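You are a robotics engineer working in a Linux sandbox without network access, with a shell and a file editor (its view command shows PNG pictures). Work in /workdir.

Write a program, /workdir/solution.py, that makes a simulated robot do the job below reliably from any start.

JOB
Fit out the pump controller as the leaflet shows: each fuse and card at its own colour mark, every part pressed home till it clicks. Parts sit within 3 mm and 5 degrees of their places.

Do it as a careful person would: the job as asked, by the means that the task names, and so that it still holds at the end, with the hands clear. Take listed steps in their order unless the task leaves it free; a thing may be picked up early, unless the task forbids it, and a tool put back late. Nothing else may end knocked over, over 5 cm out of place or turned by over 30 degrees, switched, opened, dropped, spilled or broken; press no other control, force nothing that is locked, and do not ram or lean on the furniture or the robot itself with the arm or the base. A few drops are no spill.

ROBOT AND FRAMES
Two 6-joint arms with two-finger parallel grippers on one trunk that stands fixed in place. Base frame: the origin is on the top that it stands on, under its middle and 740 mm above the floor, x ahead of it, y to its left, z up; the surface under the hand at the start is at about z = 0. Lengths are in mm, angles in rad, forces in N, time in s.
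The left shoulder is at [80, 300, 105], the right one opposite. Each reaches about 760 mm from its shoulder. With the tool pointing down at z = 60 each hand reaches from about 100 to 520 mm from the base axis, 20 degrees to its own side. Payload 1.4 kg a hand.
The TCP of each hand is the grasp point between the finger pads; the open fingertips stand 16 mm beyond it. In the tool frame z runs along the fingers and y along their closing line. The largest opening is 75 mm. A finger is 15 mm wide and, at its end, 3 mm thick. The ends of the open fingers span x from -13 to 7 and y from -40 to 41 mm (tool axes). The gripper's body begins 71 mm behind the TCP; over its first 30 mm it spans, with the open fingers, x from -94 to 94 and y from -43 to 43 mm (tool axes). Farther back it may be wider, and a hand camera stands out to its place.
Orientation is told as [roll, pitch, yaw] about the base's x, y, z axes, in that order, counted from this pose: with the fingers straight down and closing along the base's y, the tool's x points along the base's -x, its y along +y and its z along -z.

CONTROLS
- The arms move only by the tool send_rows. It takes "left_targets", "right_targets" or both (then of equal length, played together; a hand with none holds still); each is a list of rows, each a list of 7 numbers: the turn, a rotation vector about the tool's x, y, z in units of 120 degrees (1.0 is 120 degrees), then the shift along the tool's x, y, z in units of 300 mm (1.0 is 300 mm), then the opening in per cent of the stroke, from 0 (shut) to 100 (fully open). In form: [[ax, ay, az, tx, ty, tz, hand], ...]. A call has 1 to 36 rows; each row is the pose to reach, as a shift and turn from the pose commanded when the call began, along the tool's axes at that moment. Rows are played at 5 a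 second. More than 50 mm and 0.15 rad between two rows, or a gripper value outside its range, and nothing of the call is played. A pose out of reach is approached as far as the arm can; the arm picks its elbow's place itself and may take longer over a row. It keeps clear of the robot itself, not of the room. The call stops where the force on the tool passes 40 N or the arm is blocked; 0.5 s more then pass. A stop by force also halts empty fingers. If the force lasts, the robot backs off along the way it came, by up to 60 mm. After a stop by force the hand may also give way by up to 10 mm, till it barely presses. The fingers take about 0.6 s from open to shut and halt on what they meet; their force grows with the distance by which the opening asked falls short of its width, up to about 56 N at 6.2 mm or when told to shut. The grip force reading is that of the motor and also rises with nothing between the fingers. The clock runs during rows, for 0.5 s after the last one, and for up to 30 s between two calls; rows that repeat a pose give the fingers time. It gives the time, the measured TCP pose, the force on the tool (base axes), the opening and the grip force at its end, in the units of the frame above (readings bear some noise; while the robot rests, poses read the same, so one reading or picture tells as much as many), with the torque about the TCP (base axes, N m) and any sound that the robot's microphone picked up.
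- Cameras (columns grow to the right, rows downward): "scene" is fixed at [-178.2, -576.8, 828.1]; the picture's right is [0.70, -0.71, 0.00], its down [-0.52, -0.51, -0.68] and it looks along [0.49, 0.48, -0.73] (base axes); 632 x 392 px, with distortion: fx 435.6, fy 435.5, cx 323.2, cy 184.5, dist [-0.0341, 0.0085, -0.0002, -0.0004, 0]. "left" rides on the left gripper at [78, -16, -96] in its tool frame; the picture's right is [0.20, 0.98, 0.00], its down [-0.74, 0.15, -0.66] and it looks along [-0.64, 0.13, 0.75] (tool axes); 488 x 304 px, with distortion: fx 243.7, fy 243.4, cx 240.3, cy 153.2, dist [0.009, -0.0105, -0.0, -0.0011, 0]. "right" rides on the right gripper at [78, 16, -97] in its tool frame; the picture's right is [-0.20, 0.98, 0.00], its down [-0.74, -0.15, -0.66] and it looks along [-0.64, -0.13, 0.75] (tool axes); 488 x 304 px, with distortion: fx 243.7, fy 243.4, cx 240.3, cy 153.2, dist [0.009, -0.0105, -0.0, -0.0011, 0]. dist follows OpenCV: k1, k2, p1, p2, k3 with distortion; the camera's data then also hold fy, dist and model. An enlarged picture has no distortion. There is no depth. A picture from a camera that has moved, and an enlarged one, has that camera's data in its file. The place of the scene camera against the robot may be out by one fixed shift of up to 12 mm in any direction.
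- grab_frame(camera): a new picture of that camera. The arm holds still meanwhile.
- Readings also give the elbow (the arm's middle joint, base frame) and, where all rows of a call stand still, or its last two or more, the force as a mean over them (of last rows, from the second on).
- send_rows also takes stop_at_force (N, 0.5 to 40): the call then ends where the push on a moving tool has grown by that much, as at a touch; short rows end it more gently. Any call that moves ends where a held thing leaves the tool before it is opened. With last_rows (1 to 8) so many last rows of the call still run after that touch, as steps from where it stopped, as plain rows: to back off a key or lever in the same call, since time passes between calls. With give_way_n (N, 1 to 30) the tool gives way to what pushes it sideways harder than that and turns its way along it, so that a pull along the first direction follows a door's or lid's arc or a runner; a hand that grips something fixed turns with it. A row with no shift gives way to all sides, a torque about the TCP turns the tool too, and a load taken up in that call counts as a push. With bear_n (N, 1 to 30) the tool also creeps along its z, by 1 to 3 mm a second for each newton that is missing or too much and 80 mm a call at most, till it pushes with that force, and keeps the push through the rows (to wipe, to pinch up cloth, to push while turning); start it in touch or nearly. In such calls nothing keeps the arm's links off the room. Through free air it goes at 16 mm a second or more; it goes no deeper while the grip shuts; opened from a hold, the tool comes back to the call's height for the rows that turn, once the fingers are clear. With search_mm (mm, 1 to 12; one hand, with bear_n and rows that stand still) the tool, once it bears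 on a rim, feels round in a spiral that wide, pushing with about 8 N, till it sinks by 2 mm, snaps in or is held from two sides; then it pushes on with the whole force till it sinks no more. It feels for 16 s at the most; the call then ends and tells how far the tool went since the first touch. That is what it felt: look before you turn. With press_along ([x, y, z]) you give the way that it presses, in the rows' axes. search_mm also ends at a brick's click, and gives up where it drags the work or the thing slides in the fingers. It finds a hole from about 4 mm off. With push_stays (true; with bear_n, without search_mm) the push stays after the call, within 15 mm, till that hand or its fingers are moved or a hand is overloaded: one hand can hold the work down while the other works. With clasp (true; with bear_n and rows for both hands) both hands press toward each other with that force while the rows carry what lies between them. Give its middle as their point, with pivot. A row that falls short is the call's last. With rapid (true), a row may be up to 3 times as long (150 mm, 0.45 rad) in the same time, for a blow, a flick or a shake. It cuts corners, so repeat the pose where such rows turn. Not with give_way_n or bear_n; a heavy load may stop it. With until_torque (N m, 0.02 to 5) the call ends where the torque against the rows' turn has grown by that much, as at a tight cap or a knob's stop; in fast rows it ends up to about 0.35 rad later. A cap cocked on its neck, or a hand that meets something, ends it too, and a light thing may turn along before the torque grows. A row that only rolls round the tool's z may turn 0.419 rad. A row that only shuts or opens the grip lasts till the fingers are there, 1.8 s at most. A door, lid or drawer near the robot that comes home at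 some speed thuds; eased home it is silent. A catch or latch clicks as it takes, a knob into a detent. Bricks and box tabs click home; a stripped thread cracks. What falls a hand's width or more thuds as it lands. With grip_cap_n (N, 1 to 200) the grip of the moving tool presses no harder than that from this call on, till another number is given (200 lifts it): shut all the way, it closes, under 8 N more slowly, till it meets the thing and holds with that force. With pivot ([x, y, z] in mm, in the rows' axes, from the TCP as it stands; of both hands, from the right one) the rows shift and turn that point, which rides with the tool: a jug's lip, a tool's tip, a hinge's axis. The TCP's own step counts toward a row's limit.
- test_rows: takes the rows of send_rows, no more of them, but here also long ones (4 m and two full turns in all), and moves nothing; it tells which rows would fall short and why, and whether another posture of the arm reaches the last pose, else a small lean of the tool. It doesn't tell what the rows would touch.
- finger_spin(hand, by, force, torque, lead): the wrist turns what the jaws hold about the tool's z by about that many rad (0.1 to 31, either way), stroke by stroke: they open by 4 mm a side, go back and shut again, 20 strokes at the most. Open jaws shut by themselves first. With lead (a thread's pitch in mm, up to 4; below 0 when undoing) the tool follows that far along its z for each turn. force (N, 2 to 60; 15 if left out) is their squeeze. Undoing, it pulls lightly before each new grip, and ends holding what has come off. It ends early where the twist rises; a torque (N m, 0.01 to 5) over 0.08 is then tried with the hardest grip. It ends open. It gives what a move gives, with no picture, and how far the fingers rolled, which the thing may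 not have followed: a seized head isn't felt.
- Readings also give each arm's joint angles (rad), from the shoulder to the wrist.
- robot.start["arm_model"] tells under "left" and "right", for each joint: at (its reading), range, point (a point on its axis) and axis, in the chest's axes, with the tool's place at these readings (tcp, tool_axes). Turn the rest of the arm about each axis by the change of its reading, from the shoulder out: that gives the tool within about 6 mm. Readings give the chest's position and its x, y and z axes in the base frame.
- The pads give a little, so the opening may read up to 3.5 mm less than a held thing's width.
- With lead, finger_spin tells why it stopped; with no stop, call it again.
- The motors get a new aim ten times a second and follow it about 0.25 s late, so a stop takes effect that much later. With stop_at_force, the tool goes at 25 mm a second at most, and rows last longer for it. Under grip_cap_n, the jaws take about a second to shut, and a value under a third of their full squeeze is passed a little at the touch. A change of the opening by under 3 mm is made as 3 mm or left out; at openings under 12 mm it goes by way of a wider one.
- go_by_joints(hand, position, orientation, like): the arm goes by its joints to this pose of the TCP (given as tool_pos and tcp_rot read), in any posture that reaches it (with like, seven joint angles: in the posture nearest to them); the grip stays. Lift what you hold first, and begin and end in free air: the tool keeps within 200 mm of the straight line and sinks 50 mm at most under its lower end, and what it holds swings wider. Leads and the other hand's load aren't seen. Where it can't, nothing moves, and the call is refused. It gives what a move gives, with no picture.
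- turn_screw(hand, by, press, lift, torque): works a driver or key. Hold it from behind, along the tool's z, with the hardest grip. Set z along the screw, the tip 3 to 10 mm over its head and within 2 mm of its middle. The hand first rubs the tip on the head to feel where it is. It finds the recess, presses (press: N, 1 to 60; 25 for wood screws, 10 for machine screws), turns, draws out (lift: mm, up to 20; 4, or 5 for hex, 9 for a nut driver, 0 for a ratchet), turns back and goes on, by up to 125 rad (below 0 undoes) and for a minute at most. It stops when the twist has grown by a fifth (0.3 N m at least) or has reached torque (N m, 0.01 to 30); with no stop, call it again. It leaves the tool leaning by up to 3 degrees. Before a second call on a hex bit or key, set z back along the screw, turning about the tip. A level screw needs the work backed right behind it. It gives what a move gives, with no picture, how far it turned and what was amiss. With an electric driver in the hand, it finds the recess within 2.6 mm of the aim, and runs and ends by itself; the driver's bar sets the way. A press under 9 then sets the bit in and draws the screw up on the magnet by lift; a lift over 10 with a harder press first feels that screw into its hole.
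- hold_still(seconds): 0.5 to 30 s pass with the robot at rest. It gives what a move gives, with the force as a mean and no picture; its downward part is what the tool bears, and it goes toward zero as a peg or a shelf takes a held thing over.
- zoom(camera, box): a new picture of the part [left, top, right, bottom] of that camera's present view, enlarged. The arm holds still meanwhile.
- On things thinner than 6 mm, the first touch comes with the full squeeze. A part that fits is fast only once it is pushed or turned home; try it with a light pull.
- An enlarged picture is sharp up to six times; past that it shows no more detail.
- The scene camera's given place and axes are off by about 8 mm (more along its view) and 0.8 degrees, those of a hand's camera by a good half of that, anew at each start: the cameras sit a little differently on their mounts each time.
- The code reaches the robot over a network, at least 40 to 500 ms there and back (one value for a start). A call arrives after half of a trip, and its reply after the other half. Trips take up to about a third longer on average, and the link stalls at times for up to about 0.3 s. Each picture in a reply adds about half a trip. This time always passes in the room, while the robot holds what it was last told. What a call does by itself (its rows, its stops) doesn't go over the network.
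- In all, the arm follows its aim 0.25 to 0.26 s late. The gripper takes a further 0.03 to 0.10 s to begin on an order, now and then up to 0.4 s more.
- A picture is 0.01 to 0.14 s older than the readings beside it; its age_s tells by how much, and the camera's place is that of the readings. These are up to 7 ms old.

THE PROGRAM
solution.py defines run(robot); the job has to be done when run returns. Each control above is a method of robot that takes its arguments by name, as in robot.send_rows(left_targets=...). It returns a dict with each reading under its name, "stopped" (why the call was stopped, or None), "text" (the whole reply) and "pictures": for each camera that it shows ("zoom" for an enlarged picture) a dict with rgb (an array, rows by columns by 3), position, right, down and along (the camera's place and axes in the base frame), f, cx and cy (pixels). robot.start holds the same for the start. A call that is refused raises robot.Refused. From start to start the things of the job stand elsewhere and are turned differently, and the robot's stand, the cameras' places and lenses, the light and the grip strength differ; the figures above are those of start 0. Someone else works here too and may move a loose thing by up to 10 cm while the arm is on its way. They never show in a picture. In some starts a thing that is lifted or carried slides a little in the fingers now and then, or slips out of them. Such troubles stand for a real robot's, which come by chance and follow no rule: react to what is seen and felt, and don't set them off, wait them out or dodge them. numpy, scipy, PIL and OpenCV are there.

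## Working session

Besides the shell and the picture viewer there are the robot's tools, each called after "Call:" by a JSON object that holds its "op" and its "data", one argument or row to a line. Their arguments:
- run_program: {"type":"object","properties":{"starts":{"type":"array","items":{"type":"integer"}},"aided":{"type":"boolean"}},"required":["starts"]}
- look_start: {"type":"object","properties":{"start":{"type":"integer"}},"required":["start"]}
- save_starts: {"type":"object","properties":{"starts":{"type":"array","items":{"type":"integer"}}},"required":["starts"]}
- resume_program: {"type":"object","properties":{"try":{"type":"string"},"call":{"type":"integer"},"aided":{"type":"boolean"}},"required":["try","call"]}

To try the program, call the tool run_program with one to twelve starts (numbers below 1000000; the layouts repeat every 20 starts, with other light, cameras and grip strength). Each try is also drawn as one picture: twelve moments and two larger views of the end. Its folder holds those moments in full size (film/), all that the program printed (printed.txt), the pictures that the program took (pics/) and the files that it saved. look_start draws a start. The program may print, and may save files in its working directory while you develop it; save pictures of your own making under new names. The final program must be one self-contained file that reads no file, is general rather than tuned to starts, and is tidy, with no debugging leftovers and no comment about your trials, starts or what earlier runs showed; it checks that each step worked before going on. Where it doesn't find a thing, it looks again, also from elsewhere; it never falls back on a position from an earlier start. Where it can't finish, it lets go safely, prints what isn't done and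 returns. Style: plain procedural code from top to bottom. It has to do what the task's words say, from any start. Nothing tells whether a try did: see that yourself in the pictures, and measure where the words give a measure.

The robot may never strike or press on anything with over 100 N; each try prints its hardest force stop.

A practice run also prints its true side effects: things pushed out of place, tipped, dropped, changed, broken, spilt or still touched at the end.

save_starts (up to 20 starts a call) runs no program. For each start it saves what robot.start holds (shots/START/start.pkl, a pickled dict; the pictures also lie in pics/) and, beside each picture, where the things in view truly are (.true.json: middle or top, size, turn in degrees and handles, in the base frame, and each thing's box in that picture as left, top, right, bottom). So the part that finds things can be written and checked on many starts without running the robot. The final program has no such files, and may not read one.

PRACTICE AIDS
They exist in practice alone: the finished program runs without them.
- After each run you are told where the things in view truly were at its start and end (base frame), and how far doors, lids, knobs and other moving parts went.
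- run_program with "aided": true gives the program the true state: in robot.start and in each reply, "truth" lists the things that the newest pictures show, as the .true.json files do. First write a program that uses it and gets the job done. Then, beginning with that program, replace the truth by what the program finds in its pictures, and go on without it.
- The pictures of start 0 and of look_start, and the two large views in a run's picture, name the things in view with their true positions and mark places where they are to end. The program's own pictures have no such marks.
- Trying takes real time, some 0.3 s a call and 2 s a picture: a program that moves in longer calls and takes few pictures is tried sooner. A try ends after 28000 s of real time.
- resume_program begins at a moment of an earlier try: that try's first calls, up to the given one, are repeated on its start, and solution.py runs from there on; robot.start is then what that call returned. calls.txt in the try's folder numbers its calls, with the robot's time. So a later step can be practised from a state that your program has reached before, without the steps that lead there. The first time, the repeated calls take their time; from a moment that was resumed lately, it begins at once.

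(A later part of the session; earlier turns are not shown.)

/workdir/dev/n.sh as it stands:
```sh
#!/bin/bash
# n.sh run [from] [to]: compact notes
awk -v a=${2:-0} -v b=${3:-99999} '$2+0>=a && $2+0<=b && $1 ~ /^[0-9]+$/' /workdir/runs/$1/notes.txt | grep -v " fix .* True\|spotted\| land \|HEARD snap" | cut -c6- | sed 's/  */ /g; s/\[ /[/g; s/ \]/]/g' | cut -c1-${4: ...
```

```bash
cd /workdir; grep -A12 Traceback runs/015_start26/notes.txt | tail -8; dev/n.sh 015_start24 399 9999 120 | head -40;  for s in 28 32; do echo == $s; dev/n.sh 015_start$s 95 9999 110 | grep -v "study\|crept\|shut\|watcher\|eased\|before pick\|giver pushed" | head -75; done
```

```text
    fit_parts(job)
    ~~~~~~~~~^^^^^
  File "solution.py", line 2389, in fit_parts
    try_part(job, part)
    ~~~~~~~~^^^^^^^^^^^
  File "solution.py", line 2336, in try_part
    if not holder_of(job, part) and not find_part(job, part):
                                        ~~~~~~~~~^^^^^^^^^^^
 399.8 p78 watched True 0.51 1.20 273 [-0.05 -0.08 0.02 0.29 -0.13 0.07]
 408.3 p78 PUSH red card 1 True [0.53 -1.79 0.01 0.15 0.89 -2.25] [0. 0.]
 409.6 p78 eased -0.54 True
 412.9 p79 seated? red card 0.56 1.89 [0.38 -1.83 -0.11 0.25 0.06 -0.22]
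 412.9 p79 RESULT red card True
 419.9 p79 cpu 60.28 wall 750.83 MB 340.82
== 28
 154.2 p41 TRY converter 1
 190.2 p43 plan converter 0.98 ('left', 'y', 0.95, 0.7)
 195.0 p44 pick left 5 9.38 [0.27 0.08 -0.96] [145.84 312.11 34.61]
 206.1 p45 in hand 0.39 1.37 308 [0.27 -2.23 -0. -0.55 0.16 -0.12] 0.00
 206.1 p45 plan converter 0.56 ('left', 'y', 0.96, 0.6)
 209.8 p47 in hand 0.42 1.18 316 [0.24 -0.26 -0.01 -0.07 0.15 0.01] 0.00
 213.6 p48 fix left False 0.14 538 1.43 [0. 0.1 -0.02] [0.04 0.11 0.]
 217.6 p50 watched True 0.35 0.82 232 [0.03 -0.18 -0.01 0.26 -0.13 0.1]
 228.6 p50 PUSH converter 0 False [-1.26 -1.3 -0.02 -1.33 -0.43 4.09] [0. 0.]
 231.0 p51 in hand 0.45 1.30 316 [0.27 0.18 0.03 0.22 0.16 0.12] 0.00
 234.4 p53 watched True 0.36 0.85 225 [0.02 -0.3 -0.03 0.47 -0.32 -0.01]
 244.1 p53 PUSH converter 1 False [-1.2 -1.21 -0.24 -1.12 -0.8 4.] [0. 0.]
 246.5 p54 in hand 0.44 1.35 316 [0.26 0.29 0.05 0.33 0.17 0.01] 0.00
 249.9 p56 watched True 0.33 0.85 233 [0.01 -0.06 -0.01 -0.06 0.13 0.1]
 257.7 p56 PUSH converter 2 True [-0.67 -1.63 -0.34 0.32 -0.72 -1.84] [0.59 0.58]
 261.9 p57 seated? converter 0.54 1.67 [-1.02 -0.58 -0.25 0.25 -0.11 1.9]
 261.9 p57 RESULT converter True
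 261.9 p57 TRY plug 1
 270.6 p59 plan plug 2.68 ('right', 'y', 0.61, 1.1) ('left', 'x', 0.93, 0.6)
 281.8 p60 TRY plug 2
 284.5 p61 search plug 135 [-29.12 -187.8 14.85]
 317.2 p70 plan plug 3.26 ('right', 'y', 0.73, 0.9) ('left', 'x', 0.82, 0.9)
 325.1 p71 pick right 5 6.46 [0. -0. -1.] [-39.52 -241.97 30.41]
 334.2 p72 in hand 0.57 2.88 150 [-0.08 0.17 0.07 -0.56 -0.2 0.66] 0.00
 334.2 p72 plan plug 2.47 ('right', 'y', 0.73, 0.0) ('left', 'x', 0.82, 0.9)
 341.6 p73 in hand 0.67 2.93 154 [-0.02 0.14 -0.04 -0.09 -0.2 0.07] 0.00
 349.1 p74 to take 0.53 2.55 130 [0.01 -0.07 -0.03 2.87 0.37 -0.71]
 363.1 p75 in hand 0.50 2.65 142 [0.32 0.05 0.17 0.02 0.18 0.19] 0.00
 363.1 p75 plan plug 1.23 ('left', 'x', 0.72, 1.2)
 367.2 p77 in hand 0.42 1.33 146 [0.27 0.12 0.15 0.02 0.16 -0.08] 0.00
 375.0 p79 watched True 0.47 1.36 52 [-0.07 -0.03 0.11 -0.06 -0.05 -0.27]
 382.1 p79 PUSH plug 0 True [-1.46 -1.19 0.15 -1.03 -0.55 -2.47] [0. 0.]
 386.4 p80 seated? plug 0.57 1.20 [-0.32 -0.95 0.04 -0.17 0.04 0.16]
 386.4 p80 RESULT plug True
 386.4 p80 TRY white card 1
 393.2 p82 plan white card 2.40 ('left', 'y', 0.92, 0.6) ('right', 'x', 0.91, 0.8)
 397.9 p83 pick left 5 1.02 [0.19 0.14 -0.97] [-138.16 192.71 22.32]
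 409.2 p84 in hand 0.79 2.34 416 [0.94 -0.23 -1.21 -0.28 0.11 -0.44] 0.00
 409.2 p84 plan white card 1.84 ('left', 'y', 0.91, 0.0) ('right', 'x', 0.91, 0.8)
 415.8 p85 in hand 0.77 1.93 421 [0.93 -0.1 -1.18 -0.07 0.14 0.05] 0.00
 423.6 p86 to take 0.74 0.38 74 [-2.08 -0.23 -0.65 2.23 -0.98 1.52]
 438.0 p87 in hand 0.58 -0.17 138 [-0.12 0.14 -0.1 0.11 -0.11 -0.38] 0.00
 449.3 p88 put down white card [-225.39 54.69 23.49] 0
 449.3 p88 RESULT white card False
 449.3 p88 TRY white card 2
 458.0 p90 fix right False 0.00 0 5.79 [0. 0. 0.] [-0. 0. 0.]
 458.0 p91 fix right False 0.00 0 2.86 [0. 0. 0.] [-0. 0. 0.]
 458.0 p91 plan white card 3.01 ('left', 'y', 0.89, 1.1) ('right', 'x', 0.91, 0.8)
 470.2 p92 fix left False 0.00 0 4.41 [0. 0. 0.] [0. -0. 0.]
 470.2 p93 pick left 5 0.38 [-0.39 -0.01 -0.92] [-249.34 56.44 16.04]
 481.0 p94 in hand 0.76 2.23 435 [0.07 -0.24 0.1 1.23 0.07 0.25] 0.00
 481.0 p94 plan white card 1.91 ('left', 'y', 0.75, 0.0) ('right', 'x', 0.91, 0.8)
 484.6 p95 in hand 0.76 2.16 436 [-0.25 -0.65 -0.05 -0.15 0.08 0.37] 0.00
 492.4 p96 to take 0.66 2.07 76 [-1.19 1.72 -0.16 1.9 -0.17 0.63]
 506.8 p97 in hand 0.64 0.85 151 [-0.74 1.71 0.1 -0.18 -0.07 -0.28] 0.00
 506.8 p97 plan white card 0.93 ('right', 'x', 0.91, 0.9)
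 510.9 p99 in hand 0.39 1.89 153 [-0.24 0.86 0.32 0.81 -0.01 -0.59] 0.00
 518.3 p101 watched True 0.62 0.64 314 [1.21 -0.04 0.2 0.08 1.92 -0.61]
 531.4 p101 PUSH white card 0 True [1.38 -1.72 -0.12 -1.57 1.69 -1.35] [0. 0.]
 535.6 p102 seated? white card 0.50 2.59 [0.44 -0.74 -0.08 -0.06 0.12 0.43]
 535.6 p102 RESULT white card True
 535.6 p102 TRY relay 1
 543.6 p104 plan relay 0.50 ('right', 'x', 0.96, 0.3)
 549.2 p105 pick right 5 1.72 [0. 0. -1.] [64.7 -250.13 38.62]
 558.3 p106 in hand 0.48 2.77 266 [-0.13 1.72 -0.34 -1.43 -0.17 0.27] 0.00
 558.3 p106 plan relay 0.38 ('right', 'x', 0.95, 0.4)
 561.7 p106 Traceback (most recent call last):
 561.7 p106 cpu 76.34 wall 953.37 MB 342.45
== 32
 150.0 p42 TRY red card 1
 185.1 p44 plan red card 2.16 ('left', 'y', 0.91, 0.3) ('right', 'x', 0.91, 0.8)
 192.0 p45 pick left 5 11.23 [-0.05 -0.02 -1.] [-19.22 216.77 36.87]
 201.4 p46 in hand 0.63 2.84 399 [-0.46 0.7 0.21 -0.43 -0. -1.05] 0.00
 201.4 p46 plan red card 1.86 ('left', 'y', 0.91, 0.0) ('right', 'x', 0.91, 0.8)
 207.2 p47 in hand 0.65 2.81 401 [-0.34 0.18 0.26 0.09 0.08 -0.1] 0.00
 218.4 p48 to take 0.65 2.78 84 [-0.09 -0.19 0.26 0.97 0.67 0.6]
 232.0 p49 in hand 0.59 2.19 135 [-0.47 -1.66 -0.18 1.35 -0.11 -0.01] 0.00
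 232.0 p49 plan red card 0.86 ('right', 'x', 0.91, 0.9)
 235.5 p51 in hand 0.46 2.23 150 [-0.8 2.39 -0.05 1.09 -0. 0.82] 0.00
 242.1 p53 watched True 0.74 0.67 339 [0.18 -0.08 -0.25 0.08 -0.92 0.65]
 251.1 p53 PUSH red card 0 True [1.18 -1.4 0.07 -1.13 0.81 -2.75] [0. 0.]
 254.9 p54 seated? red card 0.61 2.44 [-0.31 -0.68 -0.2 -0.16 -0.05 0.51]
 254.9 p54 RESULT red card True
 254.9 p54 TRY white card 1
 263.7 p56 plan white card 2.11 ('left', 'y', 0.93, 0.3) ('right', 'x', 0.91, 0.8)
 270.0 p57 pick left 5 0.88 [0.11 0.02 -0.99] [-45.73 238.54 24.9]
 278.8 p58 in hand 0.68 2.80 400 [-0.01 0.38 -0.22 -0.78 0.15 0.05] 0.00
 278.8 p58 plan white card 1.82 ('left', 'y', 0.93, 0.0) ('right', 'x', 0.91, 0.8)
 286.3 p59 in hand 0.64 1.08 410 [-0.2 0.26 -0.33 -0.13 0.15 0.19] 0.00
 293.6 p60 to take 0.69 0.83 88 [-0.4 0.2 0.04 0.78 0.74 1.28]
 306.6 p61 in hand 0.61 0.95 124 [-0.1 -5.15 -0.6 -1.02 -0.14 -0.6] 0.00
 306.6 p61 plan white card 0.71 ('right', 'x', 0.91, 0.7)
 309.9 p63 in hand 0.46 2.11 137 [-0.15 -0.75 -0.47 -0.45 -0.26 -0.26] 0.00
 316.6 p65 watched True 0.63 0.59 339 [-5.43 0.48 -0.62 -0.41 -5.13 -1.26]
 327.2 p65 PUSH white card 0 True [1.04 -1.45 -0.17 -0.64 -0.32 -2.23] [0. 0.]
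 331.0 p66 seated? white card 0.61 2.48 [-0.41 -0.74 -0.14 -0.12 -0.09 -0.02]
 331.0 p66 RESULT white card True
 331.0 p66 TRY yellow fuse 1
 338.0 p68 plan yellow fuse 0.64 ('right', 'x', 0.92, 0.4)
 341.9 p69 pick right 5 1.70 [0. 0. -1.] [-5.2 -193.33 34.6]
 350.4 p70 in hand 0.56 2.69 17 [0.03 -1.45 -0.03 0.07 -0.05 0.02] 0.00
 350.4 p70 plan yellow fuse 0.36 ('right', 'x', 0.93, 0.4)
 353.1 p72 in hand 0.62 2.36 17 [0.05 -0.03 -0.04 0.03 -0.07 -0.01] 0.00
 358.7 p74 watched True 0.41 -0.29 37 [-0.35 0.03 0.01 -0.05 -0.55 0.2]
 363.7 p74 PUSH yellow fuse 0 True [0.13 -1.29 0.06 0.33 0.28 -2.59] [0. 0.]
 367.8 p75 seated? yellow fuse 0.68 2.57 [-0.12 -0.1 0.02 -0.02 0.04 0.81]
 367.8 p75 RESULT yellow fuse True
 367.8 p75 TRY relay 1
 374.6 p77 plan relay 0.49 ('right', 'y', 0.96, 0.3)
 380.4 p78 pick right 5 1.72 [0. 0. -1.] [62.37 -357.8 38.62]
 389.0 p79 in hand 0.55 2.83 304 [-0.09 1.18 0.1 -0.44 0.01 0.34] 0.00
 389.0 p79 plan relay 0.30 ('right', 'y', 0.95, 0.3)
 392.8 p81 in hand 0.49 2.68 311 [-0.12 -0.12 0.1 -0.09 -0.03 0.1] 0.00
 400.1 p83 watched True 0.59 2.13 270 [0.01 0.16 0.05 -0.17 -0.18 0.47]
 410.8 p83 PUSH relay 0 False [0.86 -1.23 0.26 -0.69 0.87 1.03] [0. 0.]
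 410.8 p83 REFUSED 31 is not a number from 1 to 30
 410.8 p83 HARDER False 1.03
 413.3 p84 in hand 0.48 2.46 308 [-0.03 -0.21 0.1 -0.08 -0.03 0.39] 0.00
 416.4 p86 watched True 0.56 2.25 276 [0.04 0.2 0.03 -0.21 -0.14 0.53]
 423.7 p86 PUSH relay 1 False [0.77 -1.08 0.09 -1.12 1.13 0.55] [0. 0.]
 423.7 p86 REFUSED 31 is not a number from 1 to 30
 423.7 p86 HARDER False 0.55
 427.6 p87 in hand 0.48 2.56 308 [-0.02 -0.19 0.1 -0.1 -0.04 0.47] 0.00
 430.7 p89 watched True 0.56 2.27 276 [0.05 0.21 0. -0.23 -0.18 0.46]
 443.6 p89 PUSH relay 2 False [0.79 -0.94 0.04 -1.02 1.15 0.34] [0.3 0.29]
 443.6 p89 REFUSED 31 is not a number from 1 to 30
 443.6 p89 HARDER False 0.34
 447.3 p90 in hand 0.48 2.50 308 [0.02 -0.22 0.09 -0.14 -0.05 0.45] 0.00
 450.5 p92 watched True 0.57 2.15 276 [0.07 0.17 0.01 -0.24 -0.13 0.31]
 455.9 p92 PUSH relay 3 True [1.31 -1.01 0.18 -0.85 1.19 -2.26] [-0.82 -1.24]
 459.7 p93 seated? relay 0.48 1.74 [0.31 -1.37 -0.35 0.26 -0.01 -0.47]
 459.7 p93 RESULT relay True
 466.3 p93 cpu 66.96 wall 918.61 MB 361.89
```

```bash
cd /workdir; tail -5 runs/015_start26/notes.txt | cut -c1-200; for s in 31 37; do echo == $s; dev/n.sh 015_start$s 95 9999 110 | grep -v "study\|crept\|shut\|watcher\|eased\|before pick\|giver pushed" | head -75; done
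```

```text
  File "solution.py", line 2418, in call
    raise TimeoutError("dev limit")
TimeoutError: dev limit

 341  562.7 p137 cpu 74.69 wall 927.62 MB 350.11
== 31
 143.5 p35 fix right False 0.00 0 3.09 [0. 0. 0.] [-0. 0. -0.]
 165.9 p42 TRY relay 1
 198.6 p44 plan relay 0.54 ('right', 'y', 0.96, 0.3)
 204.7 p45 pick right 5 1.72 [0. 0. -1.] [62.37 -357.8 38.62]
 215.8 p46 in hand 0.51 2.78 299 [-0.16 1.42 0.08 -0.74 -0.12 1.44] 0.00
 215.8 p46 plan relay 0.33 ('right', 'y', 0.95, 0.3)
 219.9 p48 in hand 0.47 2.67 307 [-0.3 -0.19 0.02 -0.21 -0.09 0.22] 0.00
 228.4 p50 watched True 0.57 2.15 264 [-0.02 0.27 0.03 0.11 0.09 0.83]
 234.1 p50 PUSH relay 0 False [1.08 -1.7 0.19 -0.17 0.14 2.17] [0. 0.]
 234.1 p50 REFUSED 31 is not a number from 1 to 30
 234.1 p50 HARDER False 2.17
 238.7 p51 in hand 0.47 2.62 306 [-0.14 -0.28 0.03 0.26 -0.16 0.73] 0.00
 242.2 p53 watched True 0.56 2.21 268 [0. 0.18 0.07 -0.11 -0.05 0.58]
 254.2 p53 PUSH relay 1 False [1.32 -1.82 0.24 0.06 0.44 1.51] [0. 0.]
 254.2 p53 REFUSED 31 is not a number from 1 to 30
 254.2 p53 HARDER False 1.51
 258.8 p54 in hand 0.47 2.64 306 [-0.14 -0.18 0. -0.01 -0.17 0.57] 0.00
 262.2 p56 watched True 0.56 2.18 269 [0.01 0.2 0.03 -0.13 -0.1 0.64]
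 274.2 p56 PUSH relay 2 True [0.93 -0.97 0.18 -0.36 1.27 -1.64] [0.59 0.58]
 278.7 p57 fix right False 0.16 401 1.93 [0.02 -0.01 0.] [0.02 0.03 -0.07]
 278.7 p58 seated? relay 0.41 1.70 [0.96 -1.68 -0.04 0.36 -0.13 -1.63]
 278.7 p58 RESULT relay True
 278.7 p58 TRY yellow fuse 1
 287.7 p60 plan yellow fuse 5.46 ('right', 'y', 0.34, 2.2) ('left', 'x', 0.91, 2.0)
 295.9 p61 pick right 2 0.90 [-0. -0.03 -1.] [6.85 -224.38 24.45]
 306.9 p62 in hand 0.59 1.25 149 [-0.08 -1.51 -0.46 -0.53 -0.02 0.24] 0.00
 306.9 p62 plan yellow fuse 3.35 ('right', 'y', 0.36, 0.0) ('left', 'x', 0.91, 2.0)
 317.7 p63 in hand 0.60 0.88 151 [0.09 3.85 -0.4 0.13 0.01 -0.29] 0.00
 323.5 p64 to take 0.54 1.96 51 [-0.77 -0.45 -0.24 -1.27 0.33 0.09]
 341.7 p65 in hand 0.64 2.75 50 [-0.06 -0.54 -0.01 0.43 -0. 0.11] 0.00
 341.7 p65 plan yellow fuse 2.05 ('left', 'x', 0.9, 2.0)
 345.7 p67 in hand 0.51 2.42 66 [-0.01 0.06 -0.03 -0. -0. -0.08] 0.00
 349.7 p68 fix left False 0.27 765 1.36 [-0.05 -0.02 0.04] [-0. 0.16 0.13]
 353.2 p70 watched True 0.61 0.80 80 [0.91 0.07 -0.03 -0.19 1.86 -0.35]
 360.7 p70 PUSH yellow fuse 0 False [2.69 0.26 -0.08 1.25 0.95 4.57] [0. 0.]
 363.2 p71 in hand 0.57 1.88 61 [-0.19 -1.83 0.18 0.22 0.16 0.01] 0.00
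 366.9 p73 watched True 0.60 1.30 88 [-1.11 -0.07 -0.19 0.18 -0.26 -0.36]
 374.9 p73 PUSH yellow fuse 1 False [2.42 0.81 0.22 1.15 0.63 3.83] [0. 0.]
 377.3 p74 in hand 0.56 1.99 64 [-0.07 1.08 0.15 0.02 0.12 -0.17] 0.00
 380.8 p76 watched True 0.59 1.10 89 [0.2 0.04 -0.05 0.08 0.33 -0.28]
 394.7 p76 PUSH yellow fuse 2 False [2.76 0.31 0.11 1.75 0.83 3.83] [-0.11 -0.67]
 398.6 p77 in hand 0.59 1.93 64 [-0.02 0.54 0.16 0.02 0.15 -0.17] 0.00
 402.1 p79 watched True 0.60 1.15 89 [0.33 0.04 -0.03 0.1 0.17 -0.21]
 408.2 p79 PUSH yellow fuse 3 False [2.22 0.47 0.22 1.32 1.22 4.1] [0.12 -0.36]
 410.9 p80 in hand 0.56 1.73 64 [-0.04 0.12 0.15 -0.07 0.15 -0.21] 0.00
 414.4 p82 watched True 0.63 0.98 87 [0.15 -0.07 0.03 0.11 -0.1 -0.08]
 424.4 p82 PUSH yellow fuse 4 False [2.18 0.9 0.01 0.84 0.69 3.62] [-0.02 0.09]
 427.0 p83 in hand 0.56 1.82 64 [0.03 0.76 0.12 0.02 0.13 -0.19] 0.00
 430.3 p85 watched True 0.60 1.06 87 [0.62 0.05 -0.01 0.07 0.17 -0.09]
 436.1 p85 STOPPED stopped in row 9 (left hand): the force on the tool passed its limit at 40 N (the readings 
 436.1 p85 PUSH yellow fuse 5 False [3.58 1.28 -0.04 -7.96 12.19 -1.7] [2.75 -0.73]
 436.1 p85 REFUSED 31 is not a number from 1 to 30
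 436.1 p85 HARDER False -1.70
 440.7 p86 seated? yellow fuse 0.59 2.07 [-2.16 2.63 0.54 -6.86 2.85 4.76]
 440.7 p86 RESULT yellow fuse False
 440.7 p86 TRY yellow fuse 2
 455.0 p88 plan yellow fuse 0.74 ('right', 'x', 0.91, 0.4)
 467.1 p89 pick right 5 1.23 [0.06 -0.01 -1.] [8.87 -64.1 46.87]
 476.8 p90 in hand 0.51 2.42 35 [0.23 -1.67 0.03 0.87 0.04 0.5] 0.00
 476.8 p90 plan yellow fuse 0.45 ('right', 'x', 0.91, 0.4)
 479.3 p92 in hand 0.49 2.55 35 [0.11 -0.06 -0.02 0.02 -0.05 -0.02] 0.00
 487.6 p94 watched True 0.48 -0.34 72 [0.43 -0.06 -0.07 0.08 0.28 -0.23]
 495.2 p94 PUSH yellow fuse 0 True [0.22 2.11 0.17 0.04 -0.09 -1.61] [0. 0.]
 499.8 p95 seated? yellow fuse 0.66 2.51 [0.16 0.24 0.01 0.04 -0. 0.61]
 499.8 p95 RESULT yellow fuse True
 499.8 p95 TRY red card 1
 520.5 p97 plan red card 2.46 ('left', 'y', 0.88, 0.6) ('right', 'x', 0.91, 0.8)
 526.8 p98 pick left 3 1.11 [0.14 0.04 -0.99] [-37.46 293.68 25.28]
 537.0 p99 in hand 0.71 2.83 408 [0.07 0.13 -0.29 -0.98 0.13 0.36] 0.00
 537.0 p99 plan red card 1.85 ('left', 'y', 0.93, 0.0) ('right', 'x', 0.91, 0.8)
 541.5 p100 in hand 0.79 2.76 414 [0.06 -0.02 -0.36 -0.42 0.16 0.57] 0.00
 549.3 p101 to take 0.73 2.94 68 [-0.72 0.4 0.1 1. 1.97 1.47]
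 560.9 p101 Traceback (most recent call last):
 560.9 p101 cpu 66.32 wall 1088.98 MB 356.76
== 37
 146.3 p41 TRY green fuse 1
 179.4 p43 plan green fuse 0.63 ('right', 'x', 0.92, 0.4)
 184.9 p44 pick right 5 1.70 [0. 0. -1.] [-5.2 -249.33 34.6]
 193.4 p45 in hand 0.52 2.31 19 [-0.06 1.17 0.05 -1.24 0.06 -0.83] 0.00
 193.4 p45 plan green fuse 0.39 ('right', 'x', 0.93, 0.4)
 196.1 p47 in hand 0.57 1.29 19 [-0.05 0.07 0.04 -0.02 0.06 0.] 0.00
 203.4 p49 fix left False 0.19 500 14.64 [0.39 0.05 0.14] [0.11 0.64 -1.24]
 203.4 p50 watched True 0.37 -0.55 42 [-0.07 0.03 0.05 -0.12 0.3 -0.62]
 208.7 p50 PUSH green fuse 0 True [-0.52 -0.61 -0.1 0.49 -0.56 -1.84] [0. 0.]
 212.2 p50 STOPPED stopped in row 3 (right hand): the held thing left the tool; the commanded pose is now the 
 212.2 p51 seated? green fuse 0.56 1.88 [1.05 0.15 0.11 0.13 0.01 0.43]
 212.2 p51 RESULT green fuse True
 212.2 p51 TRY converter 1
 257.7 p61 it is processor
 257.7 p61 search converter 2000 None
 355.8 p92 fix right False 0.00 0 8.89 [0. 0. 0.] [0. -0. -0.]
 355.8 p93 fix right False 0.65 6 2.85 [-0.01 0.03 0.01] [-0.13 -0.01 -0.11]
 358.4 p93 WARN right hand out of reach, approached as far as the arm can
 358.4 p94 fix right False 0.00 0 8.44 [0. 0. 0.] [0. 0. -0.]
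 361.3 p96 fix right False 0.00 0 8.58 [0. 0. 0.] [0. -0. -0.]
 376.1 p100 fix left False 0.03 119 9.25 [-0. 0. -0.01] [-0.03 -0. -0.]
 376.1 p101 fix left False 0.31 377 2.99 [-0.3 0.08 -0.09] [1.44 -0.27 1.34]
 384.4 p103 TRY plug 1
 391.0 p104 fix right False 0.00 0 10.31 [0. 0. 0.] [0. 0. -0.]
 394.7 p106 fix right False 0.03 1 10.14 [-0. -0. 0.] [0. -0. 0.]
 394.7 p107 plan plug inf
 394.7 p107 plan plug inf
 394.7 p107 TRY plug 2
 398.6 p108 fix right False 0.00 0 9.16 [0. 0. 0.] [0. 0. -0.]
 405.9 p110 fix left False 0.00 0 10.94 [0. 0. 0.] [0. 0. 0.]
 405.9 p111 plan plug inf
 405.9 p111 plan plug inf
 405.9 p111 TRY plug 3
 410.7 p112 fix right False 0.00 0 6.32 [0. 0. 0.] [0. 0. -0.]
 413.0 p114 fix left False 0.00 0 8.18 [0. 0. 0.] [-0. 0. 0.]
 413.0 p115 plan plug inf
 413.0 p115 plan plug inf
 413.0 p115 TRY red card 1
 438.6 p119 plan red card 2.77 ('left', 'y', 0.93, 0.8) ('right', 'x', 0.91, 0.8)
 443.1 p119 WARN left hand out of reach, approached as far as the arm can
 443.1 p120 pick left 2 1.43 [-0.15 0. -0.99] [-44.88 192.83 29.56]
 444.6 p120 WARN left hand out of reach, approached as far as the arm can
 445.4 p120 WARN left hand out of reach, approached as far as the arm can
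 446.2 p120 WARN left hand out of reach, approached as far as the arm can
 447.1 p120 WARN left hand out of reach, approached as far as the arm can
 447.9 p120 WARN left hand out of reach, approached as far as the arm can
 449.7 p120 TRY red card 2
 463.8 p122 plan red card 3.20 ('left', 'z', 0.49, 1.4) ('right', 'y', 0.95, 0.7)
 471.4 p123 pick left 5 4.13 [-0.15 0.01 -0.99] [-49.71 186.63 36.59]
 481.3 p124 in hand 0.58 2.77 321 [0.87 -0.16 -0.41 1.44 0.08 -0.21] 0.00
 481.3 p124 plan red card 1.78 ('left', 'z', 0.0, 0.0) ('right', 'y', 0.95, 0.7)
 485.2 p125 in hand 0.60 2.72 324 [0.79 0.2 -0.19 0.27 -0.12 0.1] 0.00
 491.2 p126 to take 0.74 -1.02 363 [-1.59 -0.6 0.57 2.07 -0.35 -2.64]
 498.8 p127 in hand 0.60 2.70 320 [0.69 0.12 -0.09 0.18 -0.17 0.04] 0.00
 498.8 p127 plan red card 1.78 ('left', 'z', 0.0, 0.0) ('right', 'y', 0.95, 0.7)
 501.5 p128 in hand 0.59 2.69 321 [0.52 -0.27 -0.2 -0.05 -0.16 0.16] 0.00
 507.1 p129 to take 0.75 1.01 379 [-1.33 -0.17 0.09 -0.17 -0.97 -2.63]
 522.1 p130 in hand 0.73 -0.43 388 [-0.23 0.53 0.21 -0.64 0.01 0.37] 0.00
 529.7 p131 fix right False 0.00 0 2.91 [0. 0. 0.] [0. 0. -0.]
 535.7 p131 put down red card [-195.51 -515.24 21.83] 8
 535.7 p131 RESULT red card False
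 535.7 p131 TRY red card 3
 538.3 p132 fix right False 0.00 0 5.98 [0. 0. 0.] [0. 0. 0.]
 538.3 p133 fix right False 0.00 0 2.93 [0. 0. 0.] [0. 0. 0.]
 543.9 p134 fix right False 0.00 0 5.91 [0. 0. 0.] [0. 0. -0.]
 543.9 p135 plan red card 1.87 ('right', 'y', 0.93, 0.3) ('left', 'x', 0.92, 0.6)
 549.5 p136 fix right False 0.00 0 4.67 [0. 0. 0.] [0. 0. 0.]
 549.5 p137 fix right False 0.00 0 2.89 [0. 0. 0.] [0. 0. -0.]
 549.5 p137 pick right 5 0.93 [-0.06 -0.09 -0.99] [-180.4 -489.97 17.15]
 558.9 p138 in hand 0.64 2.79 403 [-0.26 0.25 0.01 -1.16 -0.05 0.52] 0.00
 558.9 p138 plan red card 1.63 ('right', 'y', 0.92, 0.0) ('left', 'x', 0.92, 0.6)
 564.1 p138 Traceback (most recent call last):
 564.1 p138 cpu 94.24 wall 893.56 MB 361.16
```

```bash
cd /workdir; cat dev/f.py; ls dev
```

```text
from lib import *
c=calls(sys.argv[1])[1:]; a,b=float(sys.argv[2]),float(sys.argv[3])
for n,k,r in c:
    if n=='send_rows' and a<=r['time_s']<=b:
        h='left' if 'left_targets' in k else 'right'
        print(r['time_s'],h,len(k[h+'_targets']),r[h+'_tool_pos'],r[h+'_contact_force'],r[h+'_torque'],r[h+'_width'],r.get('heard',''))
PP2.pkl
__pycache__
a.txt
arms.pkl
b.txt
base.py
board.pkl
bundle.py
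bundle2.py
f.py
fake.py
fingfit.py
fitparts.py
found.pkl
groups.pkl
hooks.py
kin1.py
kit4.pkl
kitfit.pkl
kitfit.py
kitfit2.pkl
kitfit2.py
kitfit3.pkl
kitfit3.py
kitfit4.py
lay12.pk
lay2.pk
lay4.pk
lay8.pk
lib.py
loc0.pkl
loc0.py
loc1.pkl
loc1.py
mat.pkl
model0.py
mounts.pkl
n.sh
o.png
o12.png
o2.png
o4.png
o8.png
ortho.py
part.py
parts0.py
pv.py
q1.py
run4.sh
s12.txt
s2.txt
sag.py
scams.pkl
sh.py
sim.py
sim12
sim2
src_bak1
stations.pkl
sub.py
t.py
th.py
tone0.py
tp.py
truth4.pk
truths.py
ts.py
tw.py
vis.py
wig.py
x1.py
x2.py
x3.py
x4.py
x5.py
```

```bash
cd /workdir; cat src/c_vision.py | sed -n 1,265p
```

```text
# ---------------------------------------------------------------- drawing the models into a view

CORNERS = np.array(list(itertools.product((0, 1), repeat=3)))
EDGES = np.array([(a, b) for a in range(8) for b in range(a) if np.abs(CORNERS[a] - CORNERS[b]).sum() == 1])


def solid(rows):
    lo = np.array([row[1] for row in rows], float)
    hi = np.array([row[2] for row in rows], float)
    corners = lo[:, None] + CORNERS * (hi - lo)[:, None]
    hard = (hi - lo).min(1) > 0.2
    ends = corners[:, EDGES].reshape(-1, 2, 3)
    owner = np.repeat(np.arange(len(rows)), 12)
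    thin = (hi - lo).argmin(1)[owner]
    keep = hard[owner] | (np.tile(CORNERS[EDGES].min(1), (len(rows), 1))[np.arange(len(owner)), thin] == 1)
    return dict(lo=lo, hi=hi, corners=corners, hard=hard, ends=ends[keep], owner=owner[keep],
                colour=np.array([list(COLOURS).index(row[0]) for row in rows]),
                middle=(lo.min(0) + hi.max(0)) / 2, size=hi.max(0) - lo.min(0))


def project(view, points):
    """Pixels of points that are given in the camera's frame."""
    return points[..., :2] * (view["f"] / np.maximum(points[..., 2:], 1.0)) + view["c"]


def cast(view, scene, pixels):
    """What each pixel's ray meets first. A scene is a list of (model, pose in the camera's frame)."""
    n = len(pixels)
    rays = np.c_[(pixels - view["c"]) / view["f"], np.ones(n)]
    hit = dict(depth=np.full(n, 1e5), thing=np.full(n, -1), box=np.zeros(n, int), colour=np.full(n, TABLE),
               normal=np.zeros((n, 3)), face=np.zeros(n, int))
    if n == 0:
        return hit
    first, last = pixels.min(0), pixels.max(0)
    for index, (model, T) in enumerate(scene):
        corners = apply(T, model["corners"])
        flat = project(view, corners)
        low, high = flat.min(1), flat.max(1)
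        behind = corners[..., 2].min(1) < 1
        low[behind], high[behind] = -1e5, 1e5
        boxes = np.flatnonzero((corners[..., 2].max(1) > 1) & (low <= last).all(1) & (high >= first).all(1))
        if len(boxes) == 0:
            continue
        u, v = pixels[:, :1], pixels[:, 1:]
        ray, box = np.nonzero((u >= low[boxes, 0]) & (u <= high[boxes, 0]) & (v >= low[boxes, 1]) & (v <= high[boxes, 1]))
        box = boxes[box]
        origin = -T[:3, :3].T @ T[:3, 3]
        slope = (1 / (rays @ T[:3, :3] + 1e-12))[ray]
        a, b = (model["lo"] - origin)[box] * slope, (model["hi"] - origin)[box] * slope
        enter, leave = np.minimum(a, b), np.maximum(a, b)
        depth = np.maximum(np.maximum(enter[:, 0], enter[:, 1]), enter[:, 2])
        out = np.minimum(np.minimum(leave[:, 0], leave[:, 1]), leave[:, 2])
        good = np.flatnonzero((depth < out) & (depth > 0) & (depth < hit["depth"][ray]))
        good = good[np.argsort(-depth[good])]
        r, axis = ray[good], enter[good].argmax(1)
        sign = -np.sign(slope[good, axis])
        hit["depth"][r], hit["thing"][r], hit["box"][r] = depth[good], index, box[good]
        hit["colour"][r], hit["face"][r] = model["colour"][box[good]], 2 * axis + (sign > 0)
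        hit["normal"][r] = T[:3, :3].T[axis] * sign[:, None]
    return hit


def shaded(view, hit):
    """The colour that a ray's surface is expected to have."""
    up = np.where(hit["thing"] < 0, 1.0, hit["normal"] @ view["up"])
    return ALBEDO[hit["colour"]] * (0.62 + 0.38 * np.maximum(up, -0.3))[:, None]


def outline(view, scene, index, spacing):
    """Points on the visible edges of one thing, with the colours that are expected on either side."""
    model, T = scene[index]
    ends = apply(T, model["ends"])
    a, b = ends[:, 0], ends[:, 1]
    height, width = view["rgb"].shape[:2]
    t0, t1 = np.zeros(len(a)), np.ones(len(a))
    for side in ((view["f"], 0, view["c"][0] - 3), (-view["f"], 0, width - 4 - view["c"][0]),
                 (0, view["f"], view["c"][1] - 3), (0, -view["f"], height - 4 - view["c"][1])):
        da, db = a @ side, b @ side
        cut = da / (da - db + 1e-9)
        t0 = np.where(da < 0, np.maximum(t0, np.where(db < 0, 2, cut)), t0)
        t1 = np.where(db < 0, np.minimum(t1, cut), t1)
    a, b = a + (b - a) * t0[:, None], a + (b - a) * t1[:, None]
    run = project(view, b) - project(view, a)
    length = np.where(t1 > t0, np.linalg.norm(run, axis=1), 0)
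    count = np.where(length > 3, np.maximum(length // spacing, 1), 0).astype(int)
    edge = np.repeat(np.arange(len(a)), count)
    part = (np.arange(len(edge)) - (np.cumsum(count) - count)[edge] + 0.5) / count[edge]
    part = part * a[edge, 2] / (part * a[edge, 2] + (1 - part) * b[edge, 2])
    points = a[edge] + (b - a)[edge] * part[:, None]
    pixels, across = project(view, points), unit(run)[edge][:, ::-1] * (1, -1)
    hit = cast(view, scene, np.r_[pixels - across * 1.2, pixels + across * 1.2])
    n = len(edge)
    own = ((hit["thing"] == index) & (hit["box"] == np.tile(model["owner"][edge], 2))).reshape(2, n)
    offset = (hit["depth"].reshape(2, n) - points[:, 2]) / (points[:, 2] / view["f"])
    colour, normal = hit["colour"].reshape(2, n), hit["normal"].reshape(2, n, 3)
    crease = (normal[0] * normal[1]).sum(1) < 0.9
    keep = (own & (np.abs(offset) < 6)).any(0) & (offset > -6).all(0) & ((colour[0] != colour[1]) | crease)
    keep &= (colour != HIDDEN).all(0)
    expected = np.diff(shaded(view, hit).reshape(2, n, 3), axis=0)[0] * ~FICKLE[colour].any(0)[:, None]
    return dict(points=apply(inverse(T), points[keep]), pixels=pixels[keep], across=across[keep], change=expected[keep])


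def sample(image, pixels):
    flat = pixels.reshape(len(pixels), -1, 2).astype(np.float32)
    return cv2.remap(image, flat, None, cv2.INTER_LINEAR, borderMode=cv2.BORDER_REPLICATE).reshape(*pixels.shape[:-1], -1)


def match_edges(view, line, reach):
    """For each outline point: how far across it the picture shows the edge, and how clearly."""
    steps = np.arange(-reach - 2, reach + 3)
    along = line["across"][:, ::-1] * (1, -1)
    grid = (line["pixels"][:, None, None] + steps[:, None, None] * line["across"][:, None, None]
            + np.array([-1.5, 0, 1.5])[:, None] * along[:, None, None])
    profile = sample(view["image"], grid).mean(2)
    change = (profile[:, 2:] - profile[:, :-2]) / (profile[:, 2:] + profile[:, :-2] + 0.5).mean(2, keepdims=True) ** 0.5
    size = np.linalg.norm(change, axis=2)
    expected = line["change"]
    sure = np.clip(np.linalg.norm(expected, axis=1) / 0.3 - 0.4, 0, 1)[:, None]
    agree = (unit(change) * unit(expected)[:, None]).sum(2)
    peak = (size[:, 1:-1] >= size[:, :-2]) & (size[:, 1:-1] > size[:, 2:])
    clear = (size / (size + 0.06) * (1 - sure * np.clip(0.8 - agree, 0, 1)))[:, 1:-1] * peak
    best = (clear * np.exp(-0.5 * (steps[2:-2] / (0.5 + reach)) ** 2)).argmax(1)
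    rows = np.arange(len(best))
    left, mid, right = size[rows, best], size[rows, best + 1], size[rows, best + 2]
    fine = np.clip(0.5 * (right - left) / np.maximum(2 * mid - left - right, 1e-6), -0.5, 0.5)
    return steps[2:-2][best] + fine, clear[rows, best]


def edge_rows(view, T, line, pivot):
    """How the outline's points move across it as the thing turns about a pivot and shifts, in its own axes."""
    points = apply(T, line["points"])
    pull = np.c_[line["across"], -(line["across"] * points[:, :2]).sum(1) / points[:, 2]] * (view["f"] / points[:, 2:])
    pull = pull @ T[:3, :3]
    return np.c_[np.cross(line["points"] - pivot, pull), pull]


def nudge(T, step, pivot):
    return T @ shift(step[3:]) @ about(pivot, step[:3])


def departure(anchor, T, pivot):
    moved = inverse(anchor) @ T
    return np.r_[turn_vector(moved), apply(moved, pivot) - pivot]


def robust_step(rows, offsets, weights, reach, prior, drift):
    """The step that best explains the matched edges, weighed against a prior information matrix."""
    step = np.zeros(6)
    for scale in (reach, reach / 2 + 0.2, reach / 3 + 0.3, reach / 4 + 0.3):
        w = weights / (1 + ((offsets - rows @ step) / scale) ** 2) ** 2
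        info = rows.T @ (rows * w[:, None]) / (0.5 + reach / 4) ** 2
        step = np.linalg.solve(info + prior, rows.T @ (w * offsets) / (0.5 + reach / 4) ** 2 - prior @ drift)
    return step, info


def fit_edges(shots, model, T, prior, reaches, pivot, anchor=None, spacing=7):
    """Refine a thing's pose. A shot is (view, camera pose, the other things in the camera's frame)."""
    anchor = T if anchor is None else anchor
    support, info, count = 0.0, np.zeros((6, 6)), 0
    for reach in reaches:
        rows, offsets, weights = [], [], []
        for view, camera, others in shots:
            local = inverse(camera) @ T
            line = outline(view, [(model, local)] + others, 0, spacing)
            if len(line["pixels"]):
                offset, clear = match_edges(view, line, reach)
                rows.append(edge_rows(view, local, line, pivot))
                offsets.append(offset)
                weights.append(clear ** 2)
        if not rows:
            return dict(T=T, support=0.0, info=np.zeros((6, 6)), count=0)
        rows, offsets, weights = np.concatenate(rows), np.concatenate(offsets), np.concatenate(weights)
        step, info = robust_step(rows, offsets, weights, reach, prior, departure(anchor, T, pivot))
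        T = nudge(T, step, pivot)
        support, count = np.mean(np.sqrt(weights) * np.exp(-0.5 * ((offsets - rows @ step) / 1.2) ** 2)), len(offsets)
    return dict(T=T, support=support, info=info, count=count)


def pixel_grid(view, step):
    height, width = view["rgb"].shape[:2]
    rows, columns = np.mgrid[step / 2:height:step, step / 2:width:step]
    return np.c_[columns.ravel(), rows.ravel()]


def tones(colours):
    """Two measures of hue and one of brightness, each in units of its usual scatter."""
    return np.log(colours + 0.04) @ np.array([[7, 0, -7], [-3.5, 7, -3.5], [0.7, 0.7, 0.7]], np.float32).T


def best_turn(view, scene, spread):
    """The turn of the camera, by up to spread degrees, that lays the scene's colours best on the picture."""
    pixels = pixel_grid(view, 13)
    hit = cast(view, scene, pixels)
    keep = hit["colour"] != HIDDEN
    rays, expected = np.c_[(pixels - view["c"]) / view["f"], np.ones(len(pixels))][keep], tones(shaded(view, hit))[keep]
    image = tones(cv2.GaussianBlur(view["image"], (0, 0), 2.0))
    size, best = np.array(image.shape[1::-1]), np.zeros(3)
    for span, count in ((spread, int(spread / 1.5) * 2 + 1), (1.0, 5)):
        turns = best + DEG * np.array(list(itertools.product(np.linspace(-span, span, count), repeat=3)))
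        flat = project(view, rays @ Rotation.from_rotvec(turns).as_matrix().transpose(0, 2, 1) * 100)
        inside = ((flat > 0) & (flat < size - 1)).all(2)
        miss = sample(image, flat) - expected
        miss -= np.median(miss[:, ::3], axis=1)[:, None]
        fit = np.exp(-0.5 * (miss ** 2).sum(2))
        best = turns[((fit * inside).sum(1) / (inside.sum(1) + 1)).argmax()]
    return pose(turn(-best))


# ---------------------------------------------------------------- colours

def tone_model(colour):
    """Middle and inverse scatter of a colour's tones under shade and sheen."""
    shade, scatter = (0.92, 0.22) if colour <= MAT else (0.68, 0.8 if FICKLE[colour] else 0.42)
    middle = tones(ALBEDO[colour] * shade)
    light = tones(ALBEDO[colour] * shade * np.exp(scatter)) - middle
    sheen = middle * (1, 1, 0) * (0.1 if colour <= MAT else 0.17)
    noise = np.array([0.3, 0.16, 0.1]) * (1 if colour <= MAT else 1.1 + 0.12 / ALBEDO[colour].mean())
    return middle, np.linalg.cholesky(np.linalg.inv(np.outer(light, light) + np.outer(sheen, sheen) + np.diag(noise ** 2)))


TONE_MIDDLE, TONE_SCALE = (np.array(column, np.float32) for column in zip(*map(tone_model, range(len(COLOURS)))))
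TONE_HEIGHT = np.linalg.det(TONE_SCALE) / 15


def likelihood(tone, colour):
    miss = tone - TONE_MIDDLE[colour]
    miss = miss @ TONE_SCALE[colour] if np.ndim(colour) == 0 else np.einsum("...i,...ij->...j", miss, TONE_SCALE[colour])
    return TONE_HEIGHT[colour] * (1 + np.einsum("...i,...i->...", miss, miss) / 5) ** -4 + np.float32(2e-4)


def odds(tone, known, colour):
    """How much better pixels fit a colour than what is known to be there; mirroring or printed faces may look like anything."""
    return np.clip(np.log(likelihood(tone, colour) / known), np.where(FICKLE[colour], -0.3, -3), 3)


def placed(things, camera):
    to_camera = inverse(camera)
    return [(model, to_camera @ T) for model, T in things]


def background(view, things):
    """On the halved picture: how well each pixel fits the known things, and where a part could show."""
    height, width = (np.array(view["rgb"].shape[:2]) // 2)
    rows, columns = np.mgrid[:height, :width]
    pixels, camera = np.c_[columns.ravel(), rows.ravel()] * 2 + 0.5, view["camera"]
    scene = placed(things, camera)
    hits = [cast(view, scene, chunk) for chunk in np.array_split(pixels, 6)]
    colour = np.concatenate([hit["colour"] for hit in hits]).reshape(height, width)
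    rays = np.c_[(pixels - view["c"]) / view["f"], np.ones(len(pixels))] @ camera[:3, :3].T
    foot = (camera[:3, 3] - rays * camera[2, 3] / np.minimum(rays[:, 2:], -1e-3)).reshape(height, width, 3)
    bench = (foot[..., :2] > BENCH[0]).all(2) & (foot[..., :2] < BENCH[1]).all(2)
    small = cv2.resize(view["image"][:height * 2, :width * 2], (width, height), interpolation=cv2.INTER_AREA)
    plain = (colour <= MAT) & bench
    if plain.sum() > 200:
        gain = np.float32(np.median(ALBEDO[colour[plain]].sum(1) / (small[plain].sum(1) + 0.01)) * 0.95)
        view["image"], small = view["image"] * gain, small * gain
    tone = tones(small)
    known = np.full((height, width), 2e-4, np.float32)
    for index in np.unique(colour[colour != HIDDEN]):
        near = cv2.dilate(np.uint8(colour == index), np.ones((3, 3))) > 0
        known[near] = np.maximum(known[near], likelihood(tone[near], index))
    known += 0.02 * likelihood(tone, list(COLOURS).index("grey"))
    known[~bench] += 0.03
    free = cv2.erode(np.uint8(colour != HIDDEN), np.ones((3, 3)))
    view.update(tone=tone, known=known, open=free.astype(np.float32))
```

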